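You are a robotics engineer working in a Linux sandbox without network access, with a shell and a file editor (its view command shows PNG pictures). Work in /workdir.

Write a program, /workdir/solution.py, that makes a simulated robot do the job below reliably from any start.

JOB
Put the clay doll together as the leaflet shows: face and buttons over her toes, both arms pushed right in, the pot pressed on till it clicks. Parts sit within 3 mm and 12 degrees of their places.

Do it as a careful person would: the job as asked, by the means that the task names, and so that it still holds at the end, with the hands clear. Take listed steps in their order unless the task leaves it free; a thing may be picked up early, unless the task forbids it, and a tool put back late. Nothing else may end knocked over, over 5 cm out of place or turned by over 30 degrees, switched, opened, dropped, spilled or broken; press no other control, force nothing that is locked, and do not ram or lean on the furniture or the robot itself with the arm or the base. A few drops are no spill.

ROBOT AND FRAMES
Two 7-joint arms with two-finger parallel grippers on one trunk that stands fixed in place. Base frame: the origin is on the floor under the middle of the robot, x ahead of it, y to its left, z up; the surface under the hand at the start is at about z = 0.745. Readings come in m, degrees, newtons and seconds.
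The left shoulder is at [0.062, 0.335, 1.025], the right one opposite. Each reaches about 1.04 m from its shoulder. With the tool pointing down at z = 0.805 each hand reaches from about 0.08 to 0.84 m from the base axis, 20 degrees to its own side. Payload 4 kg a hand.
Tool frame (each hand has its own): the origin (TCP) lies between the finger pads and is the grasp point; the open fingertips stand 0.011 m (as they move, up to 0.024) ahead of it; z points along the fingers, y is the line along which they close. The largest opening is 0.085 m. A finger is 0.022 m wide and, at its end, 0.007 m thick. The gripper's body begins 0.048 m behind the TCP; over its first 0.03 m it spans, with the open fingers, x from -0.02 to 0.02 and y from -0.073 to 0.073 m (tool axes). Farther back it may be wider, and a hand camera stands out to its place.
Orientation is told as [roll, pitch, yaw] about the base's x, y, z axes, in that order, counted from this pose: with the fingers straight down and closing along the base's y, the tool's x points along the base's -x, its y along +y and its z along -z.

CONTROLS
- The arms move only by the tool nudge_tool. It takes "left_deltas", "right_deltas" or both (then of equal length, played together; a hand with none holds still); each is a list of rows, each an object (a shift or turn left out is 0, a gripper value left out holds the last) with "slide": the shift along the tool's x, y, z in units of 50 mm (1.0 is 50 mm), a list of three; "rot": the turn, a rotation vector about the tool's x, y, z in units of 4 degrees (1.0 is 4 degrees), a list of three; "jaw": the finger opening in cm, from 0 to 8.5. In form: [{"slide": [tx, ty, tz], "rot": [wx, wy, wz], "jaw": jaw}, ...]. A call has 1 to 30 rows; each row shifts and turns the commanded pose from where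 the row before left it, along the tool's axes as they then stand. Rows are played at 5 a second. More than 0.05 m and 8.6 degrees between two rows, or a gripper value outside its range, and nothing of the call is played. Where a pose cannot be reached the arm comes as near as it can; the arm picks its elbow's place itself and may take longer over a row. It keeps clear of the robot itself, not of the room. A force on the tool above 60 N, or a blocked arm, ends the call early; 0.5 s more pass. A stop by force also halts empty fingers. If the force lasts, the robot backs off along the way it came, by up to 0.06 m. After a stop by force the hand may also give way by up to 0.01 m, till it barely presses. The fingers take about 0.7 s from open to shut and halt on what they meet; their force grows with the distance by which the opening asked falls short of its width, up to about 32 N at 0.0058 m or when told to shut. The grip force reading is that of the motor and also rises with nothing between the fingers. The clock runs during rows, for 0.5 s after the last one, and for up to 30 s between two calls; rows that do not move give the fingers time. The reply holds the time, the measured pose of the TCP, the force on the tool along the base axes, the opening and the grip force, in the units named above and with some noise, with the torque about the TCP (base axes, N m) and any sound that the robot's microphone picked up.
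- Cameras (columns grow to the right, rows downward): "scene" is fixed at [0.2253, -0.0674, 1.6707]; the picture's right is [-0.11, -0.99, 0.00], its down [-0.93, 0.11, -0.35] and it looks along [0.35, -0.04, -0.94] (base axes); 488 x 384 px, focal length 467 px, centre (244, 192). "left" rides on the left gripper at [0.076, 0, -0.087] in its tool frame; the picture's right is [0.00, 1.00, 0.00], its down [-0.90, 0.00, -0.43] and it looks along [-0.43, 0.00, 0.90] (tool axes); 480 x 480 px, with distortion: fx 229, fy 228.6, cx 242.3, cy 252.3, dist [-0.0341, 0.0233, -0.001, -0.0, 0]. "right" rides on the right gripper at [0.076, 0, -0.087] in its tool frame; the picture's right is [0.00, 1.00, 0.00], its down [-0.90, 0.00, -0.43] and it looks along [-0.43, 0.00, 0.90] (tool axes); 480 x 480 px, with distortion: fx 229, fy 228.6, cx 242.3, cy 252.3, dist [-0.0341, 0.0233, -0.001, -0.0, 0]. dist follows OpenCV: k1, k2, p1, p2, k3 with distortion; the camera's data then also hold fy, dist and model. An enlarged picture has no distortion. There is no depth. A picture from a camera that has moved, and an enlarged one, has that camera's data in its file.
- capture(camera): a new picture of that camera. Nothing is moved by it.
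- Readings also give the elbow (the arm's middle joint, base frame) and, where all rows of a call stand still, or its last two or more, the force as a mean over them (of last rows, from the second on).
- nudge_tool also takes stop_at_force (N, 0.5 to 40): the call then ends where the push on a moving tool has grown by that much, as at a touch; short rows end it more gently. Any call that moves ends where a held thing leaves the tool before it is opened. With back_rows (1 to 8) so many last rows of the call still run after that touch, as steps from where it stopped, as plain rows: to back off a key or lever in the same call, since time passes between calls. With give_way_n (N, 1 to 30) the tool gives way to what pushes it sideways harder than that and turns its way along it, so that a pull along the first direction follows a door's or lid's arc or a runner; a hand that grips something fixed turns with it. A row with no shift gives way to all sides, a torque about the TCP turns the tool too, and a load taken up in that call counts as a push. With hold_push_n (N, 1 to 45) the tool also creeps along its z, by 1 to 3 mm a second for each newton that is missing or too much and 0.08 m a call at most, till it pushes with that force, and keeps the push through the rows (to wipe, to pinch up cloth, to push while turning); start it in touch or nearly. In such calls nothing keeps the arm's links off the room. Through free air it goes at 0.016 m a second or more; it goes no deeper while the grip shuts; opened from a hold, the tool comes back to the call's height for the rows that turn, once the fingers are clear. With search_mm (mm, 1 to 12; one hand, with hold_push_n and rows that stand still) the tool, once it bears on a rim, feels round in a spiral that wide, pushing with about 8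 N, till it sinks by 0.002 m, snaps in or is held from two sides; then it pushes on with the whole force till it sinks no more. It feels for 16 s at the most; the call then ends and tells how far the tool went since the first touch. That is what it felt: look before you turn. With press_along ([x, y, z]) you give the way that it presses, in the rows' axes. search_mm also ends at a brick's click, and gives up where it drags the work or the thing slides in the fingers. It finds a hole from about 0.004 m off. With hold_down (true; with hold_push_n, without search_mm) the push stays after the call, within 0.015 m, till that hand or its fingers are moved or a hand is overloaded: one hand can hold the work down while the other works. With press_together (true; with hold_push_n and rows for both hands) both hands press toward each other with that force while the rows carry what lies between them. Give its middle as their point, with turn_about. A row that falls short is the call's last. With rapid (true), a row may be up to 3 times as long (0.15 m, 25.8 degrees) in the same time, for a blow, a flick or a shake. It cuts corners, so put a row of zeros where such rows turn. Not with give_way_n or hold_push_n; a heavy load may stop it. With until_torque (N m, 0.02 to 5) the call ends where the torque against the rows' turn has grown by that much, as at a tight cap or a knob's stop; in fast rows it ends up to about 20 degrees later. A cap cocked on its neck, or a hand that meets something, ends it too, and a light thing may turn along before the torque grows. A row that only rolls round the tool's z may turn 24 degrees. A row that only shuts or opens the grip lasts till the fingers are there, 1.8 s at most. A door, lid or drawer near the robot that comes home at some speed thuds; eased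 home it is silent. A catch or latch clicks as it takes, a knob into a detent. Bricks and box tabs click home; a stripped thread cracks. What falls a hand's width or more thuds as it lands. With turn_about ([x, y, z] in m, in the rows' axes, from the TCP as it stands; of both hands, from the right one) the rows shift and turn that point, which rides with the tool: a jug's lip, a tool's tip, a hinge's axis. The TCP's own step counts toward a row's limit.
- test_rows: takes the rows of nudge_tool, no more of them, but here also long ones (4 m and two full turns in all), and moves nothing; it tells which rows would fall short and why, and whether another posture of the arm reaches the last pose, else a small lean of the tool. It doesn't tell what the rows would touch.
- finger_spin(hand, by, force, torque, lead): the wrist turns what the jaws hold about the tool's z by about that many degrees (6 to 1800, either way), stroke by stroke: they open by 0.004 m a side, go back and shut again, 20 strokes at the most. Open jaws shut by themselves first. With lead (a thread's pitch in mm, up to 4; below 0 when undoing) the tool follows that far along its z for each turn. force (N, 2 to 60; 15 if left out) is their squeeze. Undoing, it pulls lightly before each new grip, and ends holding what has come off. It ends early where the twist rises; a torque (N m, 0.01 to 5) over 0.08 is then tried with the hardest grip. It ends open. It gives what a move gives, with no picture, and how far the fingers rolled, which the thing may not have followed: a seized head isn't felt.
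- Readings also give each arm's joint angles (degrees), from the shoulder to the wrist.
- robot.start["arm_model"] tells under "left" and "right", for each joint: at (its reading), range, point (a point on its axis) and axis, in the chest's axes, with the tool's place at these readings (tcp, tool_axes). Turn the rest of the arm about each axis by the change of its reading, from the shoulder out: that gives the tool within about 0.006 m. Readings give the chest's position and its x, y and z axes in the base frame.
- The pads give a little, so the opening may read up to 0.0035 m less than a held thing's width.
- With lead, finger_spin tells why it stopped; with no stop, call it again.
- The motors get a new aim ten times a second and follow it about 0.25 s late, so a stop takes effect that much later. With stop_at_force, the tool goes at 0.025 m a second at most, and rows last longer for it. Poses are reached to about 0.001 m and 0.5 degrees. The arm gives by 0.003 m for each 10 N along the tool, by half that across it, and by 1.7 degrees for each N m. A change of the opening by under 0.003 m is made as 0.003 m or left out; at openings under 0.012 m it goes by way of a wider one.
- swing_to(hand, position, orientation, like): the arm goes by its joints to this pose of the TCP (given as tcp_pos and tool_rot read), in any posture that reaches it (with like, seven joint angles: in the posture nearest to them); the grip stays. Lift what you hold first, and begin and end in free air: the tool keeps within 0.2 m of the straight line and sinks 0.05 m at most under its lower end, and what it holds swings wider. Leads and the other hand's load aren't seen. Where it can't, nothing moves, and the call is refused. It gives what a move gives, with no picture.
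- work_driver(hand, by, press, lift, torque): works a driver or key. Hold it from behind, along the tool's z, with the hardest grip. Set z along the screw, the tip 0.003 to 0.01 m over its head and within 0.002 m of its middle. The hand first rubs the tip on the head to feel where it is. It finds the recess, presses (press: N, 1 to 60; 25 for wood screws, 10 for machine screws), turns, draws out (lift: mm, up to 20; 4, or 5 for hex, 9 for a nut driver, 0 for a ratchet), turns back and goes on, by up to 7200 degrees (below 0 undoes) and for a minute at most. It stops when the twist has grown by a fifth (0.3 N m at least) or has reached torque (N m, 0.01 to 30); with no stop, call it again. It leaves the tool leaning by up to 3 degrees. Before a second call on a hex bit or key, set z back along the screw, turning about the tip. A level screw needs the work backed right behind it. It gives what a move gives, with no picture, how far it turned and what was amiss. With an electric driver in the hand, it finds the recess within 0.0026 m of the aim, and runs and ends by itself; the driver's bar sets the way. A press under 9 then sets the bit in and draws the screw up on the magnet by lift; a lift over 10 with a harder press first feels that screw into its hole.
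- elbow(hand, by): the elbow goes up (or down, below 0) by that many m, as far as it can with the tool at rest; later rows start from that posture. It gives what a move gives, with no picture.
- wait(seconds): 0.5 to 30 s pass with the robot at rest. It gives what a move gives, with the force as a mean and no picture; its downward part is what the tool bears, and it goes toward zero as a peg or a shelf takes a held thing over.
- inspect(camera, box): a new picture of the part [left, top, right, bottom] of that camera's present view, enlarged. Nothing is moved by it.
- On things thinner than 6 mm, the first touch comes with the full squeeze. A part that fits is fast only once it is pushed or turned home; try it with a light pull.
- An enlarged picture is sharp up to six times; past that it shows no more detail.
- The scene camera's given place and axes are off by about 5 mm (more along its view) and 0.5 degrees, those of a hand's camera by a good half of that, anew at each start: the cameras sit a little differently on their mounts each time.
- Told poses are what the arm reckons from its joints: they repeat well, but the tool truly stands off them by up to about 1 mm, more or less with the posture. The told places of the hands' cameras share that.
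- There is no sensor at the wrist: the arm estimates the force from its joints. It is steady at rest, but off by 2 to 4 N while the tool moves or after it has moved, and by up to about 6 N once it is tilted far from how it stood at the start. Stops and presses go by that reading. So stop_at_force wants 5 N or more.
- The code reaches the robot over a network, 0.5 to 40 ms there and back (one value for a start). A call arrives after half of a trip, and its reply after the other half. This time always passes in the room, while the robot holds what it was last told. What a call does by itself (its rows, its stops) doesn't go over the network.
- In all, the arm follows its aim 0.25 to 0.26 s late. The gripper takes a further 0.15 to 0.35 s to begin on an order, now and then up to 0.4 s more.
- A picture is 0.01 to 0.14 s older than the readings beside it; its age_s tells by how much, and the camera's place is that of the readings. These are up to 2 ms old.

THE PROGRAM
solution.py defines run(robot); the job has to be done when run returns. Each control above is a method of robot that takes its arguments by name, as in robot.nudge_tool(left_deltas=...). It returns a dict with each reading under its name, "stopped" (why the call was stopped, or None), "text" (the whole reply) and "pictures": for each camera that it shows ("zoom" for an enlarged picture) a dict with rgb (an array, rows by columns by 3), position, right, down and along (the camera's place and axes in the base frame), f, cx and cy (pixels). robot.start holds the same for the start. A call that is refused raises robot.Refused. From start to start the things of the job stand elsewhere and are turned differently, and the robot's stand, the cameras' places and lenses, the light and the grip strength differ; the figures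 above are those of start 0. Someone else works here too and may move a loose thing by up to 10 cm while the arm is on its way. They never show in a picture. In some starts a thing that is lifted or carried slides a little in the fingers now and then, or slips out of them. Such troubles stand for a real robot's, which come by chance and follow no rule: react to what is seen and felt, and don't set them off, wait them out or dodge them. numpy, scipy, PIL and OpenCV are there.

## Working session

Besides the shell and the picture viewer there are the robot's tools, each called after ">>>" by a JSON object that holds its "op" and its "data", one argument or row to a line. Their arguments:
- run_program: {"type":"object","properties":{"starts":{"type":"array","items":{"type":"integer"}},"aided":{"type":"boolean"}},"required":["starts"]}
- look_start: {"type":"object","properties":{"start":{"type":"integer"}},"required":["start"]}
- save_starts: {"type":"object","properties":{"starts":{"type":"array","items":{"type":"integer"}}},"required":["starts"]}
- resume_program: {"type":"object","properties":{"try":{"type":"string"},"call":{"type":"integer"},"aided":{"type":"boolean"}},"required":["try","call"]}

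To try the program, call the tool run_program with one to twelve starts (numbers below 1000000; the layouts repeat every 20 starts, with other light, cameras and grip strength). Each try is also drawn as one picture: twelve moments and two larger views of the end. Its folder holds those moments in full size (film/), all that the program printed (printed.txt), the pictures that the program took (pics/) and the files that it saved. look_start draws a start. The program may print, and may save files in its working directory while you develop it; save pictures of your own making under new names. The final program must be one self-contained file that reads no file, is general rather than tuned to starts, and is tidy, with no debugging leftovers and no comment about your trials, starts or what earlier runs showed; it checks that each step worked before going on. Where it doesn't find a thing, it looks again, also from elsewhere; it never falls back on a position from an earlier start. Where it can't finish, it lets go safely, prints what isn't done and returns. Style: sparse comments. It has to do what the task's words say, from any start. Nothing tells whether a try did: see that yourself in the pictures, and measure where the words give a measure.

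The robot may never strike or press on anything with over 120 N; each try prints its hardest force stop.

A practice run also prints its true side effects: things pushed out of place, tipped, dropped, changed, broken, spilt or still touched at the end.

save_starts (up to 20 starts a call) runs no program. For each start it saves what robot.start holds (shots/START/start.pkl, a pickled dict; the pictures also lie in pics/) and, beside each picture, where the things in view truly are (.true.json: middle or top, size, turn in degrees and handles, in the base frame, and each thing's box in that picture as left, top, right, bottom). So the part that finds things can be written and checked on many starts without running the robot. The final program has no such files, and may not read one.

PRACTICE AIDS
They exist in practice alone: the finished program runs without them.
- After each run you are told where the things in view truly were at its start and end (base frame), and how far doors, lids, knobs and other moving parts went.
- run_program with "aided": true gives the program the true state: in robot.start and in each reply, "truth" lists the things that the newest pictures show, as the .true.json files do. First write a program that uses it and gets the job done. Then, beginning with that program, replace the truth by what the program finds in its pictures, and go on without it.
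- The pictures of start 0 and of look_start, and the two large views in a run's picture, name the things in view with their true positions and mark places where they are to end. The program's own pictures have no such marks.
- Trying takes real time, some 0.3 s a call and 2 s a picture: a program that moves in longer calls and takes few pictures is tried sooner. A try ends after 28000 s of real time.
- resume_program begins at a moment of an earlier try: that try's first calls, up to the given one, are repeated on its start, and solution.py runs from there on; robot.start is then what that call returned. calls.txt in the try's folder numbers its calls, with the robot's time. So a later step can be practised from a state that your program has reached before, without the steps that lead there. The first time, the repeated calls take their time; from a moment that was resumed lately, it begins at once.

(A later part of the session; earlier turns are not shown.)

```bash
cd /workdir && cat src/h_find.py
```

```text
# ---------------------------------------------------------------- finding things

def from_above(rays):
    return 6 * (1 + rays[..., 2])


class Lookout(Cell):
    """Finds the board, the leaflet and the parts."""

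    def calibrate(self, arm):
        """Finds how the camera sits on its mount, from the fingers at three openings."""
        views, finger = [], make_finger()
        arm.trim = np.eye(4)
        for opening in (0.016, 0.045, 0.085):
            arm.open(opening)
            end = pose((0, arm.opening / 2, fingertip(arm.opening)))
            pads = [Thing("pad", finger, T=arm.tool @ pose(R=turn(EZ, a)) @ end) for a in (0, 180)]
            views.append(arm.look(np.vstack([pad.points for pad in pads]), 10 * MM).of(pads))
            views[-1].screens = []
        told, results = [view.T for view in views], []
        for guess in product([0], (-6 * MM, 0, 6 * MM), (-7 * MM, 0, 7 * MM)):
            for view, T in zip(views, told):
                view.T = T @ pose(guess)
            fit(views, [Play(views, (2.5, 2.5, 4), 0)], (8, 4, 2, 1, 0.5, 0.3))
            score = np.mean([agreement([view], pad) for view in views for pad in view.groups[0]])
            results.append((score, inv(told[0]) @ views[0].T))
        if max(score for score, _ in results) < 0.55:
            raise Trouble(f"the {arm.name} camera doesn't make out its fingers")
        arm.trim = best_of(results)
        for view, T in zip(views, told):
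            view.T = T @ arm.trim
            view.of(*zip(view.groups[0]))
        return views

    def overview(self):
        scene = self.call("capture", camera="scene")["pictures"]["scene"]
        views = [arm.look() for arm in self.arms]
        views.append(View(scene, camera_pose(scene), white_balance(scene, 1), self.screens()))
        if not self.board.lost:
            self.check_board(views)
        return views

    def find_board(self, views):
        grid = table_grid(3 * MM) + (TABLE + BOARD[2]) * EZ
        felt = np.max([lookup(view.likeness[0], view.project(grid)) for view in views], 0) > 0.3
        felt = cv2.morphologyEx(felt.astype(np.uint8), cv2.MORPH_OPEN, np.ones((5, 5)))
        count, labels, stats, _ = cv2.connectedComponentsWithStats(felt)
        if count < 2:
            return False
        patch = grid[labels == 1 + stats[1:, cv2.CC_STAT_AREA].argmax()]
        middle, sides, angle = cv2.minAreaRect((patch[:, :2] / MM).astype(np.float32))
        if np.abs(np.sort(sides) * MM - 2 * BOARD[:2]).max() > 0.04:
            return False

        def suits(T):
            if not self.board.lost:
                return T[:3, 0] @ self.board.T[:3, 0]
            return sum(colour_scores(part.mesh, view, view.likeness, T[None, :3, :3],
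                                     apply(T @ part.home, part.mesh.centre)[None])[0]
                       for part in self.parts for view in views)

        angle += 90 * (sides[0] > sides[1])
        place = (*np.multiply(middle, MM), TABLE + BOARD[2])
        self.board.T = max((pose(place, turn(EZ, angle + a)) for a in (0, 180)), key=suits)
        self.board.lost = False
        fit([view.of([self.board]) for view in views[:2]], [Play([self.board], (10, 10, 1), (0, 0, 3))], (12, 6, 3))
        return True

    def check_board(self, views):
        """Finds the board anew if it has been moved. What is at its seat on it has gone along."""
        seated = [part for part in self.parts if gap(part.T, self.home(part))[0] < PEG]
        before, score = self.board.T, agreement([view.of([self.board]) for view in views[:2]], self.board)
        if self.find_board(views) and agreement(views[:2], self.board) > score + 0.25:
            for part in seated:
                part.T = self.home(part)
        else:
            self.board.T = before

    def find_leaflet(self, views):
        """It stands somewhere behind the board; its outline is tried at each place there."""
        results = []
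        for angle in range(-24, 25, 3):
            self.leaflet.T = pose((self.board.T[0, 3] + 0.2, self.board.T[1, 3], TABLE), turn(EZ, angle))
            shifts = np.array(list(product(np.arange(-0.09, 0.1, 0.003), np.arange(-0.15, 0.15, 0.004), [0])))
            score = np.zeros(len(shifts))
            for view in views:
                points, normals = view.reduced(2).of([self.leaflet]).outline(self.leaflet, 60)
                if len(points):
                    small = view.reduced(2)
                    edges = small.edginess(small.project(points + shifts[:, None]), normals)
                    score += (edges / (edges + 0.1)).sum(1)
            results.append((score.max(), shifted(self.leaflet.T, shifts[score.argmax()])))
        self.leaflet.T, self.leaflet.lost = best_of(results), False

    def survey(self):
        for arm in self.arms:
            arm.move(pose((arm.aim[0, 3], arm.rest[1, 3], 1.1), arm.aim[:3, :3]))
        for arm in self.arms:
            arm.swing(arm.rest)
        fingers = {arm: self.calibrate(arm) for arm in self.arms}
        for offset in ((0, 0, 0), (0, 0, 0.1), (0.1, 0.1, 0.1), (0.1, -0.1, 0.1)):
            for arm in self.arms:
                arm.move(shifted(arm.rest, offset), pause=2)
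            views = self.overview()
            if self.find_board(views):
                break
        else:
            raise Trouble("the board is nowhere to be seen")
        self.find_leaflet(views)
        for arm in self.arms:
            arm.rest_beyond(0.27 + arm.side * self.board.T[1, 3])
        self.plinth.T, self.plinth.lost = self.board.T, False
        for part in self.parts:
            part.T, part.lost = self.home(part), False
        self.inspect_kit(fingers)
        if self.plinth.lost:
            self.find_doll()
        for part in self.parts:
            if part.lost:
                with suppress(Trouble):
                    self.find(part)

    def inspect_kit(self, fingers):
        """Looks at each half of the board from two sides: for what is at its seat, and to trim the cameras."""
        seen = {arm: [] for arm in self.arms}
        for arm in self.arms:
            mine = [part for part in self.parts if (part.T[1, 3] - self.board.T[1, 3]) * arm.side > 0]
            middles = np.array([thing.centre for thing in (self.plinth, self.plinth, *mine)])
            for dislike in (from_above, lambda rays: 8 * (1 - rays @ unit([0.6, -0.6 * arm.side, -0.7]))):
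                self.take_view(arm, middles, dislike, distance=0.27)
                seen[arm].append(arm.look().of([self.board]))
                seen[arm] += [arm.look(thing.points, 12 * MM).of([thing]) for thing in (self.plinth, *mine)]
            self.park(arm)
        views, kit = sum(seen.values(), []), [self.plinth, *self.parts]
        own = {thing: [view for view in views if view.groups == [[thing]]] for thing in kit}
        for thing in kit:
            thing.lost = colouring(own[thing], thing) < 0.25
        views = [view for view in views if not view.groups[0][0].lost]
        told = {arm: fingers[arm][0].T @ inv(arm.trim) for arm in self.arms}
        plays = [Play([thing], (1, 1, 0), (0, 0, 2)) for thing in kit[:-2] if not thing.lost]
        plays.append(Play([self.board, *kit], (3, 3, 2), (0, 0, 1), self.board.T))
        plays += [Play(seen[arm] + fingers[arm], 2, 0.3) for arm in self.arms]
        plays += [Play(half, 0.5, 0.05) for arm in self.arms for half in np.array_split(seen[arm], 2)]
        fit(views + sum(fingers.values(), []), plays, (4, 2, 1, 0.5, 0.3))
        for thing in kit:
            thing.lost = not present(own[thing], thing)
        for arm in self.arms:
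            arm.trim = inv(told[arm]) @ fingers[arm][0].T

    def examine(self, part, place):
        """Looks closely at a place from two sides, and sets the part's pose if it is there."""
        arm = self.free_hand(place)
        around = place + (part.mesh.radius + 8 * MM) * directions(20)
        self.park(self.other(arm))
        self.take_view(arm, around, from_above, distance=0.22)
        first = arm.look(around)
        sight = unit(place - first.T[:3, 3])
        self.take_view(arm, around, lambda rays: 40 * (rays @ sight - 0.75) ** 2 + self.in_the_way(place, rays),
                       distance=0.22)
        views = [first, arm.look(around)]
        recognise(part, views, place)
        height = self.obstacles().heights(part.points, place).min()
        like_wood = part.side and agreement(views, part) < 0.5
        part.lost = like_wood or not (present(views, part) and -8 * MM < height < 0.06)
        part.T = shifted(part.T, np.clip(-height, 0, 2 * MM) * EZ)
        part.face_up()

    def in_the_way(self, place, rays):
        """A cost for lines of sight to a place that pass through known things."""
        points = self.obstacles().points[::10] - place
        points = unit(points[np.linalg.norm(points, axis=1) > 0.03])
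        return 10 * np.maximum(0, 0.3 - cKDTree(points).query(-rays)[0])

    def find(self, part):
        """Looks for a part all over the table, from one side after another; for an arm in its stand, too."""
        part.lost = True
        part.searches += 1
        for x, y in ((0, 0), (0.05, 0.12), (0.05, -0.12), (-0.2, 0.15), (-0.2, -0.15)):
            self.park(*self.arms)
            if y:
                self.take_view(self.arms[y < 0], self.board.T[None, :3, 3] + (x, y, 0), from_above, distance=0.33)
            places = sightings(part, self.overview(), self.board)
            if part.side and not y:
                places.insert(0, apply(self.home(part), part.mesh.centre))
            for place in places:
                with suppress(Trouble):
                    self.examine(part, place)
                    if not part.lost and np.linalg.norm((part.centre - place)[:2]) > 20 * MM:
                        self.examine(part, part.centre)
                if not part.lost:
                    part.searches = 0
                    self.failed_sights.clear()
                    return
        raise Trouble(f"the {part.name} is nowhere to be seen")

    def doll_plays(self):
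        return [Play(self.doll, (3, 3, 2), (0.02, 0.02, 3), self.plinth.T),
                *(Play([part], (0.2, 0.2, 0.2), (0.1, 0.1, 2)) for part in self.doll[1:])]

    def move_doll(self, T):
        """Sets the plinth's pose, and takes along what is on it."""
        change = T @ inv(self.plinth.T)
        for thing in self.doll:
            thing.T = change @ thing.T

    def whole_doll(self, arm, margin=6 * MM):
        return arm.look(np.vstack([thing.points for thing in self.doll]), margin).of(self.doll)

    def doll_shift(self, view):
        """How far from her known place a view shows the doll; None if it doesn't show her."""
        told, middle, results = view.T, self.plinth.centre, []
        for reach, depth in ((4, 0), (12, 0), (12, -7), (12, 7)):
            view.T = shifted(told, depth * MM * unit(middle - told[:3, 3]))
            fit([view], [Play([view], reach / 2.5, 0)], (reach, reach / 2.5, 2))
            fit([view], [Play([view], 1.5, 0.7, pose(middle))], (2, 1, 1, 0.5))
            results.append((agreement([view], *self.doll) - reach / 300, apply(told @ inv(view.T), middle) - middle))
        return best_of(results + [(0.39, None)])

    def check_doll(self, arm):
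        expected, view = self.plinth.T, self.whole_doll(arm)
        fit([view], self.doll_plays()[:1], (8, 3, 1))
        fit([view], [self.doll_plays()[0], Play([view], 0, 0.3, pose(self.plinth.centre))], (1.5, 1, 0.5))
        self.plinth.lost = not present([view], self.plinth)
        if self.plinth.lost:
            self.move_doll(expected)
            raise Trouble("the doll isn't where it was")
        return view

    def find_doll(self):
        """Finds the standing doll by its colours, then which way it is turned by its outline."""
        def likeliest(views, reach, step):
            steps = np.arange(-reach, reach + MM, step)
            shifts = np.array(list(product(steps, steps, [0])))
            score = sum(colour_scores(thing.mesh, view, view.likeness, np.tile(thing.T[:3, :3], (len(shifts), 1, 1)),
                                      thing.centre + shifts) for thing in self.doll[:2] for view in views)
            return shifted(self.plinth.T, shifts[score.argmax()])

        self.park(*self.arms)
        self.move_doll(likeliest(self.overview(), 0.15, 6 * MM))
        self.plinth.lost = False
        arm = self.free_hand(self.plinth.centre)
        self.take_view(arm, self.plinth.points[::50], lambda rays: 10 * (rays[..., 2] + 0.7) ** 2 - rays[..., 0],
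                       distance=0.26)
        self.move_doll(likeliest([self.whole_doll(arm, 20 * MM)], 24 * MM, 2 * MM))
        view = self.whole_doll(arm)
        fit([view], self.doll_plays()[:1], (4, 2, 1))
        T, feet, results = self.plinth.T, Thing("toes", Mesh(*toes())), []
        for angle in range(-180, 180, 6):
            self.move_doll(T @ pose(R=turn(EZ, angle)))
            fit([view], self.doll_plays()[:1], (1.5, 0.7))
            feet.T = self.plinth.T
            marks = [feet, *(part for part in self.doll[1:] if part.turns == 1)]
            score = sum(agreement([view], mark) + colouring([view], mark) for mark in marks)
            results.append((score - abs(angle) / 360, feet.T))
        self.move_doll(best_of(results))
        self.check_doll(arm)

    def misfit(self, part):
        """How far a part stands out of its seat, how far beside its line, and by what angle it is turned from it."""
        T = inv(self.seat(part)) @ part.T
        out = T[:3, 3] @ part.outward
        angle = min(gap(T, spin)[1] for spin in spins(part.turns))
        return out, np.linalg.norm(T[:3, 3] - out * part.outward), angle

    def engaged(self, part):
        out, aside, _ = self.misfit(part)
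        return not part.lost and -3 * MM < out < part.depth + 2 * MM and aside < 5 * MM

    def is_home(self, part):
        out, _, angle = self.misfit(part)
        if part.side:
            return self.engaged(part) and out < 1.4 * MM and angle < 10
        return self.engaged(part) and out < 2.5 * MM and angle < 10 and (part.fast or not part.snaps)

    def buttons_show(self, view):
        row = Thing("buttons", Mesh(*buttons()), T=self.bodice.T)
        return len(view.outline(row)[0]) < 20 or agreement([view], row) + colouring([view], row) > 0.22

    def check_seat(self, arm, part):
        """Looks whether a part is home. It then counts as on the doll; so does an arm that sticks in its socket."""
        self.doll = [thing for thing in self.doll if thing is not part]
        front, outward = self.plinth.T[:3, 0], self.plinth.T[:3, :3] @ part.outward
        part.T, part.lost = self.seat(part), True
        self.take_view(arm, part.points[::20], lambda rays: 10 * (rays @ outward + 0.15) ** 2 - 3 * rays @ front
                       + sum(6 * (rays @ sight > 0.85) for sight in self.failed_sights))
        self.failed_sights.append(unit(part.centre - arm.camera[:3, 3]))
        self.check_doll(arm)
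        part.T = self.seat(part)
        view = arm.look(np.vstack([part.points, part.points + part.depth * outward]), 12 * MM)
        fit([view.of(self.doll + [part])], [Play([view], 1, 0)], (1.5, 0.7, 0.3))
        if part.side:
            fit([view.of([self.bodice])], [Play([view], 0.5, 0)], (0.7, 0.3))
        leeway = ((1, 3, 2), (8, 2, 3)) if part.side else ((0.2, 0.2, 3), 2 if part.snaps else (0.05, 0.05, 2))
        for out in (0, part.depth - 6 * MM):
            part.T = shifted(self.seat(part), out * outward)
            part.lost = not follow([view.of([part])], part, *leeway) or agreement([view], part) < 0.48
            if self.engaged(part):
                self.failed_sights.clear()
                if part is self.bodice and not self.buttons_show(view):
                    part.T = part.T @ pose(R=turn(EZ, 180))
                home = self.is_home(part)
                if home or part.side:
                    self.doll.append(part)
                return home
        part.lost = True
        return False
```

```bash
cd /workdir && cat src/i_take.py
```

```text
# ---------------------------------------------------------------- taking parts

SLACK = 11 * MM
STANDOFF = 35 * MM
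HANDOVER_COST = 5


def can_share(grip, width, second, second_width):
    """Whether a second hand can take a part from the first."""
    if grip[:3, 2] @ second[:3, 2] > 0.2:
        return False
    to_second = inv(second) @ grip
    return all(gripper(second_width + b).room(apply(to_second, gripper(width + a).cloud)) > 1.5 * MM
               for a, b in ((0, 0), (SLACK, 0), (0, SLACK)))


class Handler(Lookout):
    """Chooses grips, picks parts up and passes them from hand to hand."""

    def facing(self, arm, part, grips):
        """The grips, turned about the part as far as it looks alike, so that the hand comes from its own side."""
        turns = spins(part.turns)
        tools = self.seat(part) @ turns[:, None] @ grips
        return turns[(arm.side * (tools[..., 1, 2] + 0.15 * tools[..., 1, 0])).argmin(0)] @ grips

    def grip_costs(self, arm, obstacles, tools, widths, way, leeway=0):
        """What it costs to come to each tool pose, to shut the fingers there and to go along a way."""
        costs = np.full(len(tools), np.inf)
        for k in np.flatnonzero(tools[:, 2, 2] < 0):
            T, width, rooms = tools[k], widths[k], []
            coming = [(backed(T, share * STANDOFF), width + SLACK) for share in (0, 0.5, 1)]
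            for place, opening in ((T, width), *coming, (shifted(T, way / 2), width), (shifted(T, way), width)):
                rooms.append(obstacles.room(place, opening) + leeway)
                if rooms[-1] < 0:
                    break
            else:
                costs[k] = np.mean(2 / (1 + np.array(rooms) / (2 * MM)))
        free = np.flatnonzero(np.isfinite(costs))
        if len(free):
            ends = np.array([shifted(T, way) for T in tools[free]])
            costs[free] += (arm.chain.postures(tools[free])[1] + arm.chain.postures(ends)[1]) / 2
        return costs + 3 * np.maximum(0, arm.side * tools[:, 1, 2])

    def mount_costs(self, arm, part, grips, widths, drop=1.5 * MM, leeway=0):
        seat = self.seat(part)
        outward = seat[:3, :3] @ part.outward
        tools = shifted(seat, outward * (0 if part.snaps else drop)) @ self.facing(arm, part, grips)
        _, distinct, alike = np.unique(tools.reshape(-1, 16).round(4), return_index=True, return_inverse=True, axis=0)
        costs = self.grip_costs(arm, self.obstacles([part]), tools[distinct], np.take(widths, distinct),
                                outward * (part.depth + 10 * MM), leeway)
        from_far_side = arm.side * tools[:, 1, 2] > 0.35
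        return np.where(from_far_side, np.inf, costs[alike.ravel()] + 0.8 * (0.7 - tools[:, 2, 0]) ** 2)

    def lowest(self, arm):
        """How near to its seat the hand can bring its part; None if the grip won't do."""
        leeway = (1 if arm.load.snaps else 0.3) * MM
        for drop in np.array([1, 2, 3, 5, 8]) * MM:
            if np.isfinite(self.mount_costs(arm, arm.load, arm.grip[None], [arm.opening], drop, leeway)[0]):
                return drop

    def in_stand(self, part):
        return part.side and gap(part.T, self.home(part))[0] < PEG

    def way_out(self, part):
        if self.engaged(part):
            return (part.depth + 15 * MM - self.misfit(part)[0]) * EZ
        return self.board.T[:3, :3] @ part.outward * (PEG + 5 * MM) if self.in_stand(part) else 25 * MM * EZ

    def pick_costs(self, arm, part, leeway=0):
        grips, widths, _ = part.grips
        tools, way = part.T @ grips, self.way_out(part)
        return self.grip_costs(arm, self.obstacles([part]), tools, widths, way, leeway) + 8 * tools[:, 2, 1] ** 2

    def ranked_grips(self, part, costs):
        """Hands and grips, by the given costs of getting them and of going on to the doll or to a handover."""
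        grips, widths, risks = part.grips
        mounting = {arm: risks + self.mount_costs(arm, part, grips, widths) for arm in self.arms}
        choices = []
        for arm, cost in costs.items():
            choices += [(cost[k] + mounting[arm][k], arm, k) for k in cheapest(cost + mounting[arm], 40)]
            onward = mounting[self.other(arm)]
            for k in cheapest(cost + risks, 400)[::5]:
                crowding = 2 * grips[:, :3, 2] @ grips[k, :3, 2] + 3 * np.abs(grips[:, :3, 1] @ grips[k, :3, 1])
                seconds = (onward[j] for j in cheapest(onward + crowding, 60)
                           if can_share(grips[k], widths[k], grips[j], widths[j]))
                choices.append((cost[k] + risks[k] + HANDOVER_COST + next(seconds, 100), arm, k))
        return [(arm, grips[k], widths[k]) for _, arm, k in sorted(choices, key=lambda choice: choice[0])]

    def grasp(self, arm, part, grip, width, play):
        """Closes in on a part while looking at it, and shuts the fingers on it."""
        arm.grip = grip
        arm.open(width + SLACK)
        self.travel(arm, backed(part.T @ grip, STANDOFF))
        retreat = arm.aim
        try:
            for standoff in (12 * MM, 0):
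                expected = part.T
                if not follow([arm.look(part.points).of([part])], part, *play) or gap(part.T, expected)[0] > 13 * MM:
                    part.T = expected
                    raise Trouble(f"the {part.name} isn't where it was")
                goal = backed(part.T @ grip, standoff)
                arm.move(goal, 6 * MM, pause=2)
            arm.settle(goal, 0.3 * MM, 3)
            arm.shut()
            if abs(arm.opening - width) > 5 * MM:
                raise Trouble(f"the fingers missed the {part.name}")
        except Trouble:
            part.lost = self.other(arm).load is not part
            arm.open(width + SLACK)
            arm.move(retreat, 8 * MM)
            raise

    def let_go(self, arm):
        arm.open(arm.opening + SLACK)
        arm.move(backed(arm.aim, STANDOFF), 8 * MM)

    def pick(self, part):
        for leeway in (0, 1.3 * MM):
            choices = self.ranked_grips(part, {arm: self.pick_costs(arm, part, leeway) for arm in self.arms})
            if choices:
                break
        else:
            raise Trouble(f"there is no way to take the {part.name}")
        arm, grip, width = choices[0]
        self.park(self.other(arm))
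        in_stand, on_doll, way = self.in_stand(part), self.engaged(part), self.way_out(part)
        self.grasp(arm, part, grip, width, ((3, 3, 0.5), 0.05 if in_stand else (0.3, 0.3, 2)))
        arm.hold(part)
        part.attempts = 0
        if in_stand:
            self.draw_out(arm, way)
        elif not on_doll:
            self.lift(arm, way)
        elif not self.take_off(arm, way):
            raise Trouble(f"the {part.name} is fast on the doll")
        return arm

    def lift(self, arm, way):
        """Lifts the held part a little. If it slips, it is let go while it is still low."""
        part = arm.load
        try:
            arm.move(shifted(arm.aim, way), 3 * MM)
        except Trouble:
            part.lost = True
            self.let_go(arm)
            raise

    def take_off(self, arm, way):
        """Draws the held part off the doll. If she comes along with it, it is left on her and the answer is False."""
        def lead():
            shift = self.doll_shift(self.whole_doll(arm))
            return None if shift is None else (arm.tool[:3, 3] + arm.slip() - shift) @ unit(way)

        part, inside, before = arm.load, arm.aim, lead()
        arm.move(shifted(inside, 12 * MM * unit(way)), 3 * MM, pause=2)
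        after = lead()
        part.fast = part.snaps if before is None else after is None or after - before < 7 * MM
        if part.fast:
            arm.move(inside, 3 * MM)
            self.let_go(arm)
            part.lost = True
        else:
            arm.move(shifted(inside, way), 4 * MM)
        return not part.fast

    def out_of_stand(self, view, part):
        """How far a view shows an arm to be out of its stand, wherever the stand is by now."""
        stand, outward = Thing("stand", Mesh(arm_stand())), self.board.T[:3, :3] @ part.outward
        follow([view.of([part])], part, 2)
        drawn = (part.T - self.home(part))[:3, 3] @ outward
        results = [(0.5, drawn)]
        for out in np.arange(0, 19, 3) * MM:
            stand.T = shifted(self.board.T, (drawn - out) * outward)
            fit([view.of([stand])], [Play([stand], 1.5, 0.5, pose(stand.centre))], (3, 1.5, 0.7))
            seen = (part.T - stand.T @ part.home)[:3, 3] @ outward
            results.append((agreement([view], stand) - 10 * abs(drawn - seen), seen))
        return best_of(results)

    def draw_out(self, arm, way):
        """Levels an arm in its stand and draws it out. The hand yields sideways, and rocks a peg that jams."""
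        part, outward = arm.load, unit(way)
        arm.move(pose(part.T[:3, 3], self.board.T[:3, :3]) @ inv(part.T) @ arm.aim)
        for jammed in (False, True, True):
            for _ in range(8):
                force = arm.force - arm.free_force
                arm.move(shifted(arm.aim, way / 8 + 0.1 * MM * (force - outward * (force @ outward))))
                if jammed or (arm.free_force - arm.force) @ outward > 5:
                    arm.play([part.T @ pose(R=turn(EY, a)) @ inv(part.T) @ arm.aim for a in (5, 5, 0, -5, -5, 0)])
            out = self.out_of_stand(arm.look(part.points, 20 * MM), part)
            if out > PEG + 0.5 * MM:
                return
            way = (PEG + 5 * MM - out) * outward
            dragged = (part.T - self.home(part))[:3, 3] @ outward - out
            for thing in {self.board, self.plinth, *self.parts} - {part}:
                thing.T = shifted(thing.T, dragged * outward)
        part.lost = True
        self.let_go(arm)
        raise Trouble(f"the {part.name} sticks in its stand")

    def check_load(self, arm):
        """Finds how the part sits in the fingers; with the other hand's camera too if it has slid far."""
        arm.play([arm.aim] * 2)
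        part, other = arm.load, self.other(arm)
        if not follow([arm.look(part.points).of([part])], part, 2):
            self.park(other)
            self.travel(arm, pose((0.45, 0.1 * arm.side, 1.02), aim(-90 * arm.side, 45, True)))
            around = part.centre + (part.mesh.radius + 15 * MM) * directions(20)
            self.take_view(other, around, lambda rays: 8 * (rays @ arm.tool[:3, 1]) ** 2, [arm.tool])
            views = [hand.look(around) for hand in (arm, other)]
            recognise(part, views, part.centre)
            if not present(views, part):
                self.put_down(arm)
                raise Trouble(f"the {part.name} can't be made out in the fingers")
            part.face_up(-arm.tool[:3, 2])
        arm.hold(part)

    def put_down(self, arm):
        """Sets the part down on a free spot of the board."""
        part, obstacles = arm.load, self.obstacles([arm.load], self.other(arm))
        load = apply(inv(arm.grip), part.cloud)
        spots = apply(self.board.T, list(product(np.arange(-0.08, 0.09, 0.02), np.arange(-0.22, 0.23, 0.02), [0.01])))
        spots = spots[np.argsort(-obstacles.tree.query(spots)[0])[:30]]
        axes = [aim(*angles) for angles in product(np.array([-120, -90, -60]) * arm.side, (5, 25, 45), (False, True))]
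        poses = np.array([pose(spot - R @ load.mean(0) * [1, 1, 0] - ((load @ R[2]).min() + 8 * MM) * EZ, R)
                          for spot in spots for R in axes])
        costs = self.grip_costs(arm, obstacles, poses, [arm.opening] * len(poses), 25 * MM * EZ)
        for T in poses[cheapest(costs - 3 * (poses @ inv(arm.grip))[:, 2, 2] + np.linspace(0, 2, len(poses)), 1)]:
            self.travel(arm, shifted(T, 25 * MM * EZ))
            arm.move(T, 4 * MM)
            self.let_go(arm)
            part.lost = True

    def meeting(self, arm, grip, width):
        """A pose of the held part in which both hands can have it, or None."""
        other, part = self.other(arm), arm.load
        R = Rotation.random(8000, np.random.default_rng(0)).as_matrix()
        ease = sum(R @ G[:3, 2] @ unit([-0.1, -hand.side, -0.7]) for hand, G in ((arm, arm.grip), (other, grip)))
        places = [(x, self.board.T[1, 3] / 2, z) for x in (0.42, 0.5) for z in (0.87, 0.94, 1.02)]
        poses = np.array([pose(place - M @ part.mesh.centre, M) for M in R[np.argsort(-ease)[:60]] for place in places])
        costs = arm.chain.postures(poses @ arm.grip)[1] + other.chain.postures(poses @ grip)[1] + 8 * poses[:, 2, 3]
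        obstacles = self.obstacles([part])
        for T in poses[cheapest(costs, 100)]:
            if all(obstacles.room(backed(T @ G, back), opening + SLACK) > 20 * MM
                   for G, opening in ((arm.grip, arm.opening), (grip, width)) for back in (0, STANDOFF)):
                return T

    def hand_over(self, arm):
        other, part = self.other(arm), arm.load
        costs = [2 * grip[:3, 2] @ arm.grip[:3, 2] if can_share(arm.grip, arm.opening, grip, width) else np.inf
                 for grip, width in zip(*part.grips[:2])]
        for _, grip, width in self.ranked_grips(part, {other: np.array(costs)})[:20]:
            place = self.meeting(arm, grip, width)
            if place is not None:
                break
        else:
            self.put_down(arm)
            raise Trouble(f"there is no way to pass the {part.name} on")
        self.park(other)
        self.travel(arm, place @ arm.grip)
        self.check_load(arm)
        self.grasp(other, part, grip, width, (1.5, 1))
        self.let_go(arm)
        other.load, other.grip = part, grip
        self.park(arm)
        self.check_load(other)


def cheapest(costs, count):
    return np.argsort(costs)[:min(count, np.isfinite(costs).sum())]
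```

```bash
cd /workdir && cat src/j_fit.py
```

```text
# ---------------------------------------------------------------- putting parts on

HARDEST_PUSH = 42


class Squeeze:
    """Both hands close in on the doll from her sides. They share the way as given, so that she stays where she is."""

    def __init__(self, job, shares, lifts=0):
        self.job, self.shares = job, np.array(shares) / sum(shares)
        self.inward = np.array([-arm.side * job.bodice.T[:3, 1] for arm in job.arms])
        self.start = self.tips + np.outer(lifts, EZ)
        self.unloaded = [shifted(arm.aim, -tip) for arm, tip in zip(job.arms, self.tips)]

    @property
    def tips(self):
        return np.array([apply(arm.tool, 20 * MM * EZ) for arm in self.job.arms])

    @property
    def gain(self):
        return ((self.tips - self.start) * self.inward).sum()

    @property
    def push(self):
        return (np.array([arm.free_force - arm.force for arm in self.job.arms]) * self.inward).sum() / 2

    def play(self, plans):
        arms = self.job.arms
        reply = self.job.call("nudge_tool", **{f"{arm.name}_deltas": arm.rows(plan) for arm, plan in zip(arms, plans)})
        try:
            arms[0].check(reply, plans[0][-1])
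        finally:
            arms[1].check(reply, plans[1][-1])

    def close_in(self, way, wiggle=0):
        """Steers both hands back to their lines, and goes on as far as they are in line with each other."""
        plans, misses = [], self.start + self.gain * self.shares[:, None] * self.inward - self.tips
        way *= np.clip(1.3 - np.linalg.norm(misses[0] - misses[1]) / (1.2 * MM), 0.25, 1)
        for arm, miss, inward, share in zip(self.job.arms, misses, self.inward, self.shares):
            goal = shifted(arm.aim, miss * [0.6, 0.5, 0.8] + way * inward)
            circle = [shifted(goal, share * wiggle * turn(inward, a) @ EZ) for a in range(0, 360, 72) if wiggle]
            plans.append(circle + [goal])
        self.play(plans)

    def ease_off(self):
        for left in (3, 2, 1):
            self.play([[shifted(arm.aim, (shifted(T, tip) - arm.aim)[:3, 3] / left)]
                       for arm, T, tip in zip(self.job.arms, self.unloaded, self.tips)])


class Fitting:
    """One hand puts the part that it holds on the doll. The other one watches, and holds the doll where needed."""

    def __init__(self, job, arm):
        self.job, self.arm, self.helper, self.part = job, arm, job.other(arm), arm.load
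        self.entry = self.part.depth + 4 * MM
        self.side_views, self.own_views, self.braced = [], [], False
        self.free_force = arm.free_force

    @property
    def outward(self):
        return self.job.seat(self.part)[:3, :3] @ self.part.outward

    @property
    def mouth(self):
        """Points around the place where the part first meets the doll."""
        return apply(self.job.seat(self.part), (self.part.depth - PEG) * self.part.outward + 12 * MM * directions(20))

    def station(self, out):
        """The tool's pose when the part is so far out of its seat."""
        return shifted(self.job.seat(self.part), out * self.outward) @ self.arm.grip

    def beside(self):
        """The tool's pose short of the entry, with the part out of its camera's way to the doll."""
        def hidden(tool):
            mouth = apply(inv(tool), self.mouth)
            by_part = self.part.mesh.hides(apply(arm.grip, eye), apply(arm.grip, mouth))
            off_picture = unit(mouth - eye) @ arm.mount[:3, 2] < 0.72
            return max(0.3, np.mean(by_part | off_picture | gripper(arm.opening).mesh.hides(eye, mouth)))

        def room(tool):
            return obstacles.room(tool, arm.opening, arm.carried)

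        arm, obstacles = self.arm, self.job.obstacles([self.part])
        T, eye = self.station(self.entry + 6 * MM), arm.mount[:3, 3]
        way = unit(T[:3, :3] @ (eye - 0.05 * EZ) * [1, 1, 0]) * (min(self.part.mesh.radius, 0.03) + 0.025)
        poses = np.array([shifted(T, far * turn(EZ, angle) @ way)
                          for angle in (0, 45, -45, 90, -90, 135, -135, 180) for far in (1, 1.5)])
        return min((tool for tool in poses[np.isfinite(arm.chain.postures(poses)[1])]
                    if room(tool) > 4 * MM and room((tool + T) / 2) > MM), key=hidden, default=T)

    def measure(self):
        """Finds the part and the doll in both hands' pictures."""
        job, part = self.job, self.part
        now = [hand.look(np.vstack([part.points, self.mouth])).of([part]) for hand in (self.arm, self.helper)]
        now[1].T = self.side_views[0].T
        follow(now, part)
        self.fit_views([view.of(job.doll, [part]) for view in now], (1.5, 0.6, 0.3))
        if not present(now, part):
            raise Trouble(f"the {part.name} has slid in the fingers")
        self.arm.hold(part)

    def fit_views(self, now, reaches):
        pivot = pose(self.mouth.mean(0))
        plays = [Play([self.part], 2, 5, pose(self.part.centre)), Play(self.side_views + now[1:], 1.5, 0.2, pivot),
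                 Play(self.own_views + now[:1], 0, 0.1, pivot), *self.job.doll_plays()]
        fit(self.own_views + self.side_views + now, plays, reaches)

    def line_up(self):
        job, arm, helper, outward = self.job, self.arm, self.helper, self.outward
        arm.grip = job.facing(arm, self.part, arm.grip[None])[0]
        sight = unit(self.mouth.mean(0) - apply(self.station(self.entry), arm.mount[:3, 3]))
        if arm.side * (arm.tool - job.plinth.T)[1, 3] < 0.05:
            job.park(helper, arm)
        beside = self.beside()
        job.take_view(helper, self.mouth, lambda rays: 10 * (rays @ outward + 0.15) ** 2 + 6 * (rays @ sight) ** 2,
                      [self.station(self.entry), self.station(0), beside])
        beside = inv(job.plinth.T) @ beside
        self.side_views = [job.check_doll(helper), helper.look(self.mouth, 15 * MM).of(job.doll)]
        job.travel(arm, job.plinth.T @ beside)
        shift = job.doll_shift(job.whole_doll(arm))
        if shift is not None and np.linalg.norm(shift) > 3 * MM:
            for member in job.doll + self.side_views:
                member.T = shifted(member.T, shift)
        self.own_views = [job.whole_doll(arm), arm.look(self.mouth, 15 * MM).of(job.doll)]
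        self.fit_views([], (4, 2, 1, 0.5))
        self.measure()
        if job.lowest(arm) is None:
            raise Trouble(f"the {self.part.name} has turned in the fingers")
        arm.move(self.station(self.entry + 6 * MM), 0.01)
        self.centre()

    def centre(self):
        self.arm.move(self.station(self.entry), 2 * MM, pause=2)
        for _ in range(4):
            meant = self.station(self.entry)
            self.arm.settle(meant, 0.4 * MM, 2)
            if self.push > 10:
                raise Trouble(f"the {self.part.name} meets the doll too soon")
            self.measure()
            distance, angle = gap(*(T @ inv(self.arm.grip) for T in (meant, self.station(self.entry))))
            if distance < 0.7 * MM and angle < (4 if self.part.flat else 2):
                before = self.arm.force
                self.arm.settle(self.station(self.entry), 0.3 * MM, 3)
                self.free_force = (before + self.arm.force) / 2
                return
        raise Trouble(f"the {self.part.name} won't line up")

    @property
    def push(self):
        return (self.arm.force - self.free_force) @ self.outward

    @property
    def out(self):
        return (self.arm.tool - self.station(0))[:3, 3] @ self.outward

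    def step(self, way, offset=0, steering=0.5):
        """Goes in by a way, steering the tool's reading onto the part's line."""
        arm, outward = self.arm, self.outward
        miss = (self.station(self.out) - arm.tool)[:3, 3] + offset
        arm.move(shifted(arm.aim, steering * miss - way * outward), 4 * MM)

    def advance(self, end, step, offset=0):
        """Goes in till the part is so far out of its seat. False where it is held back."""
        for _ in range(60):
            if self.out < end + 0.5 * MM:
                return True
            self.step(min(self.out - end, step), offset)
            if self.push > 5:
                break
        self.ease_off()
        return False

    def ease_off(self):
        self.step((self.arm.aim - self.arm.tool)[:3, 3] @ self.outward, steering=0)

    def thread(self):
        """Lowers the part over the rod. Where it catches on the square shoulder, it is tried a little aside."""
        shoulder, end = ROD_SHOULDER - self.part.place[2], self.job.lowest(self.arm) or 8 * MM
        for k in range(12):
            offset = turn(EZ, 137.5 * k) @ EX * 0.3 * MM * np.sqrt(k)
            if self.advance(shoulder - 5 * MM, 1.2 * MM, offset):
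                self.advance(end, 8 * MM, offset)
            if self.out < end + (1.5 + k) * MM:
                return
            self.step(-3 * MM, offset)
        raise Trouble(f"the {self.part.name} catches on the rod")

    def press(self):
        """Pushes the pot on till it clicks, and eases off."""
        self.advance(self.part.depth - 4 * MM, MM)
        clicks = self.job.clicks
        for _ in range(30):
            if self.job.clicks > clicks or self.push > HARDEST_PUSH:
                break
            self.step(MM, steering=0)
        self.step(MM, steering=0)
        self.ease_off()
        self.part.fast = self.job.clicks > clicks

    def start_peg(self):
        """Works an arm's peg into its socket as far as the grip bears; one on the limb bears less."""
        holding = np.array([arm is self.arm for arm in self.job.arms])
        squeeze, before = Squeeze(self.job, holding, 0.3 * MM * holding), self.arm.slip()
        for _ in range(25):
            squeeze.close_in(1.5 * MM, 2 * MM * (squeeze.push > 6 and squeeze.gain < 3 * MM))
            if squeeze.push > 14 or squeeze.gain > (PEG if self.arm.opening > 11.5 * MM else PEG / 2):
                break
        squeeze.ease_off()
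        if squeeze.gain + (before - self.arm.slip()) @ self.outward < 1.8 * MM:
            raise Trouble(f"the {self.part.name}'s peg won't go in")

    def brace(self):
        """The helper takes the bodice by its front and back."""
        job, helper = self.job, self.helper
        grips, widths, risks = job.bodice.grips
        k = np.flatnonzero(np.abs(grips[:, 0, 1]) > 0.9)
        tools, width = job.bodice.T @ grips[k], widths[k[0]]
        pushing = apply(self.station(-2 * MM), gripper(self.arm.opening).cloud)
        costs = job.grip_costs(helper, job.obstacles([job.bodice], self.arm, [pushing]), tools, widths[k], 0 * EZ)
        if np.isinf(costs).all():
            raise Trouble("there is no way to hold the doll")
        job.come_to_doll(helper, tools[(costs + risks[k]).argmin()], width + SLACK)
        self.braced = True
        helper.shut()

    def carry_out(self):
        self.line_up()
        try:
            if self.part.side:
                self.advance(PEG - 1.5 * MM, MM)
                self.brace()
                self.start_peg()
            elif self.part.snaps:
                self.press()
            else:
                self.thread()
            self.job.let_go(self.arm)
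        finally:
            if self.arm.load:
                self.job.take_off(self.arm, max(self.entry + 6 * MM - self.out, 12 * MM) * self.outward)
            if self.braced:
                self.job.let_go(self.helper)


class Job(Handler):
    def come_to_doll(self, arm, T, opening):
        """Takes a hand to a pose at the doll, as its own camera sees her."""
        arm.open(opening)
        self.travel(arm, backed(T, STANDOFF))
        shift = self.doll_shift(arm.look(self.bodice.points, 25 * MM).of(self.doll))
        if shift is None:
            self.plinth.lost = True
            raise Trouble("the doll isn't where it was")
        for standoff in (STANDOFF - 5 * MM, 0):
            arm.move(backed(shifted(T, shift), standoff), 6 * MM)
        arm.settle(arm.aim, 0.3 * MM, 3)
        arm.free_force = arm.force

    def press_arms(self):
        """Presses both arms home: one hand holds the raised limb, the other pushes with shut fingers."""
        limbs, at_doll = self.parts[-2:], []
        outs = [max(self.misfit(part)[0], 0.5 * MM) for part in limbs]
        spots = np.array([(0, 11.6, 6), (0, -13, 7.5)]) * MM
        try:
            for arm, part, spot, opening in zip(self.arms, limbs, spots, (0.02, 0)):
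                ends = pose(apply(part.T, spot), self.bodice.T[:3, :3] @ aim(-90 * part.side, 77, True))
                self.come_to_doll(arm, backed(ends, fingertip(5 * MM)), opening)
                at_doll.append(arm)
            self.arms[0].shut()
            if self.arms[0].opening < 5 * MM:
                limbs[0].lost = True
                raise Trouble("the fingers missed the raised arm")
            sags = [(self.seat(part) - part.T)[2] @ [*6 * MM * part.outward, 1] for part in limbs]
            squeeze, gains = Squeeze(self, np.add(outs, [0, 1.5 * MM]), sags), []
            for _ in range(60):
                squeeze.close_in(1.8 * MM)
                gains.append(squeeze.gain)
                stalled = len(gains) > 3 and gains[-1] - gains[-4] < 0.5 * MM and gains[-1] > sum(outs)
                if squeeze.push > (28 if stalled else HARDEST_PUSH) or gains[-1] > sum(outs) + 8 * MM:
                    break
            squeeze.ease_off()
        finally:
            for arm in at_doll[::-1]:
                self.let_go(arm)

    def get_hold(self, part):
        """Gets a part into a hand that can put it on. Where that keeps failing it changes hands, then is set down."""
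        arm = next((arm for arm in self.arms if arm.load), None) or self.pick(part)
        self.check_load(arm)
        while part.attempts < 5:
            part.attempts += 1
            if part.attempts != 3 and self.lowest(arm) is not None:
                return arm
            self.hand_over(arm)
            arm = self.other(arm)
        part.attempts = 0
        self.put_down(arm)
        raise Trouble(f"no grip on the {part.name} leads to the doll")

    def put_on(self, part):
        """One attempt to get a part on the doll, from wherever it is."""
        if self.plinth.lost:
            self.find_doll()
        if part.lost:
            self.park(*self.arms)
            self.check_seat(self.free_hand(self.plinth.centre), part)
        if part in self.doll:
            return
        if part.lost:
            self.find(part)
        arm = self.get_hold(part)
        Fitting(self, arm).carry_out()
        self.park(arm)
        self.check_seat(self.other(arm), part)
        if part not in self.doll:
            raise Trouble(f"the {part.name} isn't on the doll")

    def finish(self):
        """One attempt to get both arms right in, with the pot still in its place."""
        for part in self.parts[-3:]:
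            self.insist(self.put_on, part)
        self.press_arms()
        self.park(*self.arms)
        loose = [part.name for part in self.parts[-3:] if not self.check_seat(self.free_hand(self.plinth.centre), part)]
        if loose:
            raise Trouble(f"not right home: {', '.join(loose)}")

    def insist(self, step, *parts, tries=12):
        """Repeats a step till it works: each time from rest, and less keen on the grips that were tried."""
        for left in reversed(range(tries)):
            grips = [arm.grip for arm in self.arms]
            try:
                return step(*parts)
            except Trouble as trouble:
                if not left or any(part.searches > 3 for part in parts):
                    raise
                print(f"Trying again: {trouble}.")
            for part, (arm, grip) in product(parts, zip(self.arms, grips)):
                if arm.grip is not grip:
                    part.distrust(arm.grip)
            self.withdraw()

    def withdraw(self):
        for arm in 2 * sorted(self.arms, key=lambda arm: arm.load is not None):
            try:
                self.park(arm)
            except Trouble:
                self.other(arm).rest_beyond(0.5)

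    def assemble(self):
        self.insist(self.survey, tries=3)
        for part in self.parts:
            self.insist(self.put_on, part)
        self.insist(self.finish, tries=4)

    def stand_clear(self):
        self.withdraw()
        for arm in self.arms:
            if arm.load:
                with suppress(Trouble):
                    self.put_down(arm)
            if arm.load and arm.load.centre[2] < TABLE + ROD_TIP:
                with suppress(Trouble):
                    self.let_go(arm)
        self.withdraw()


def run(robot):
    job = Job(robot)
    try:
        job.assemble()
        print("The doll is together.")
    except Trouble as trouble:
        missing = [part.name for part in job.parts if part not in job.doll]
        print(f"Not done: {', '.join(missing) or 'pressing the arms right in'} ({trouble}).")
    finally:
        job.stand_clear()
```

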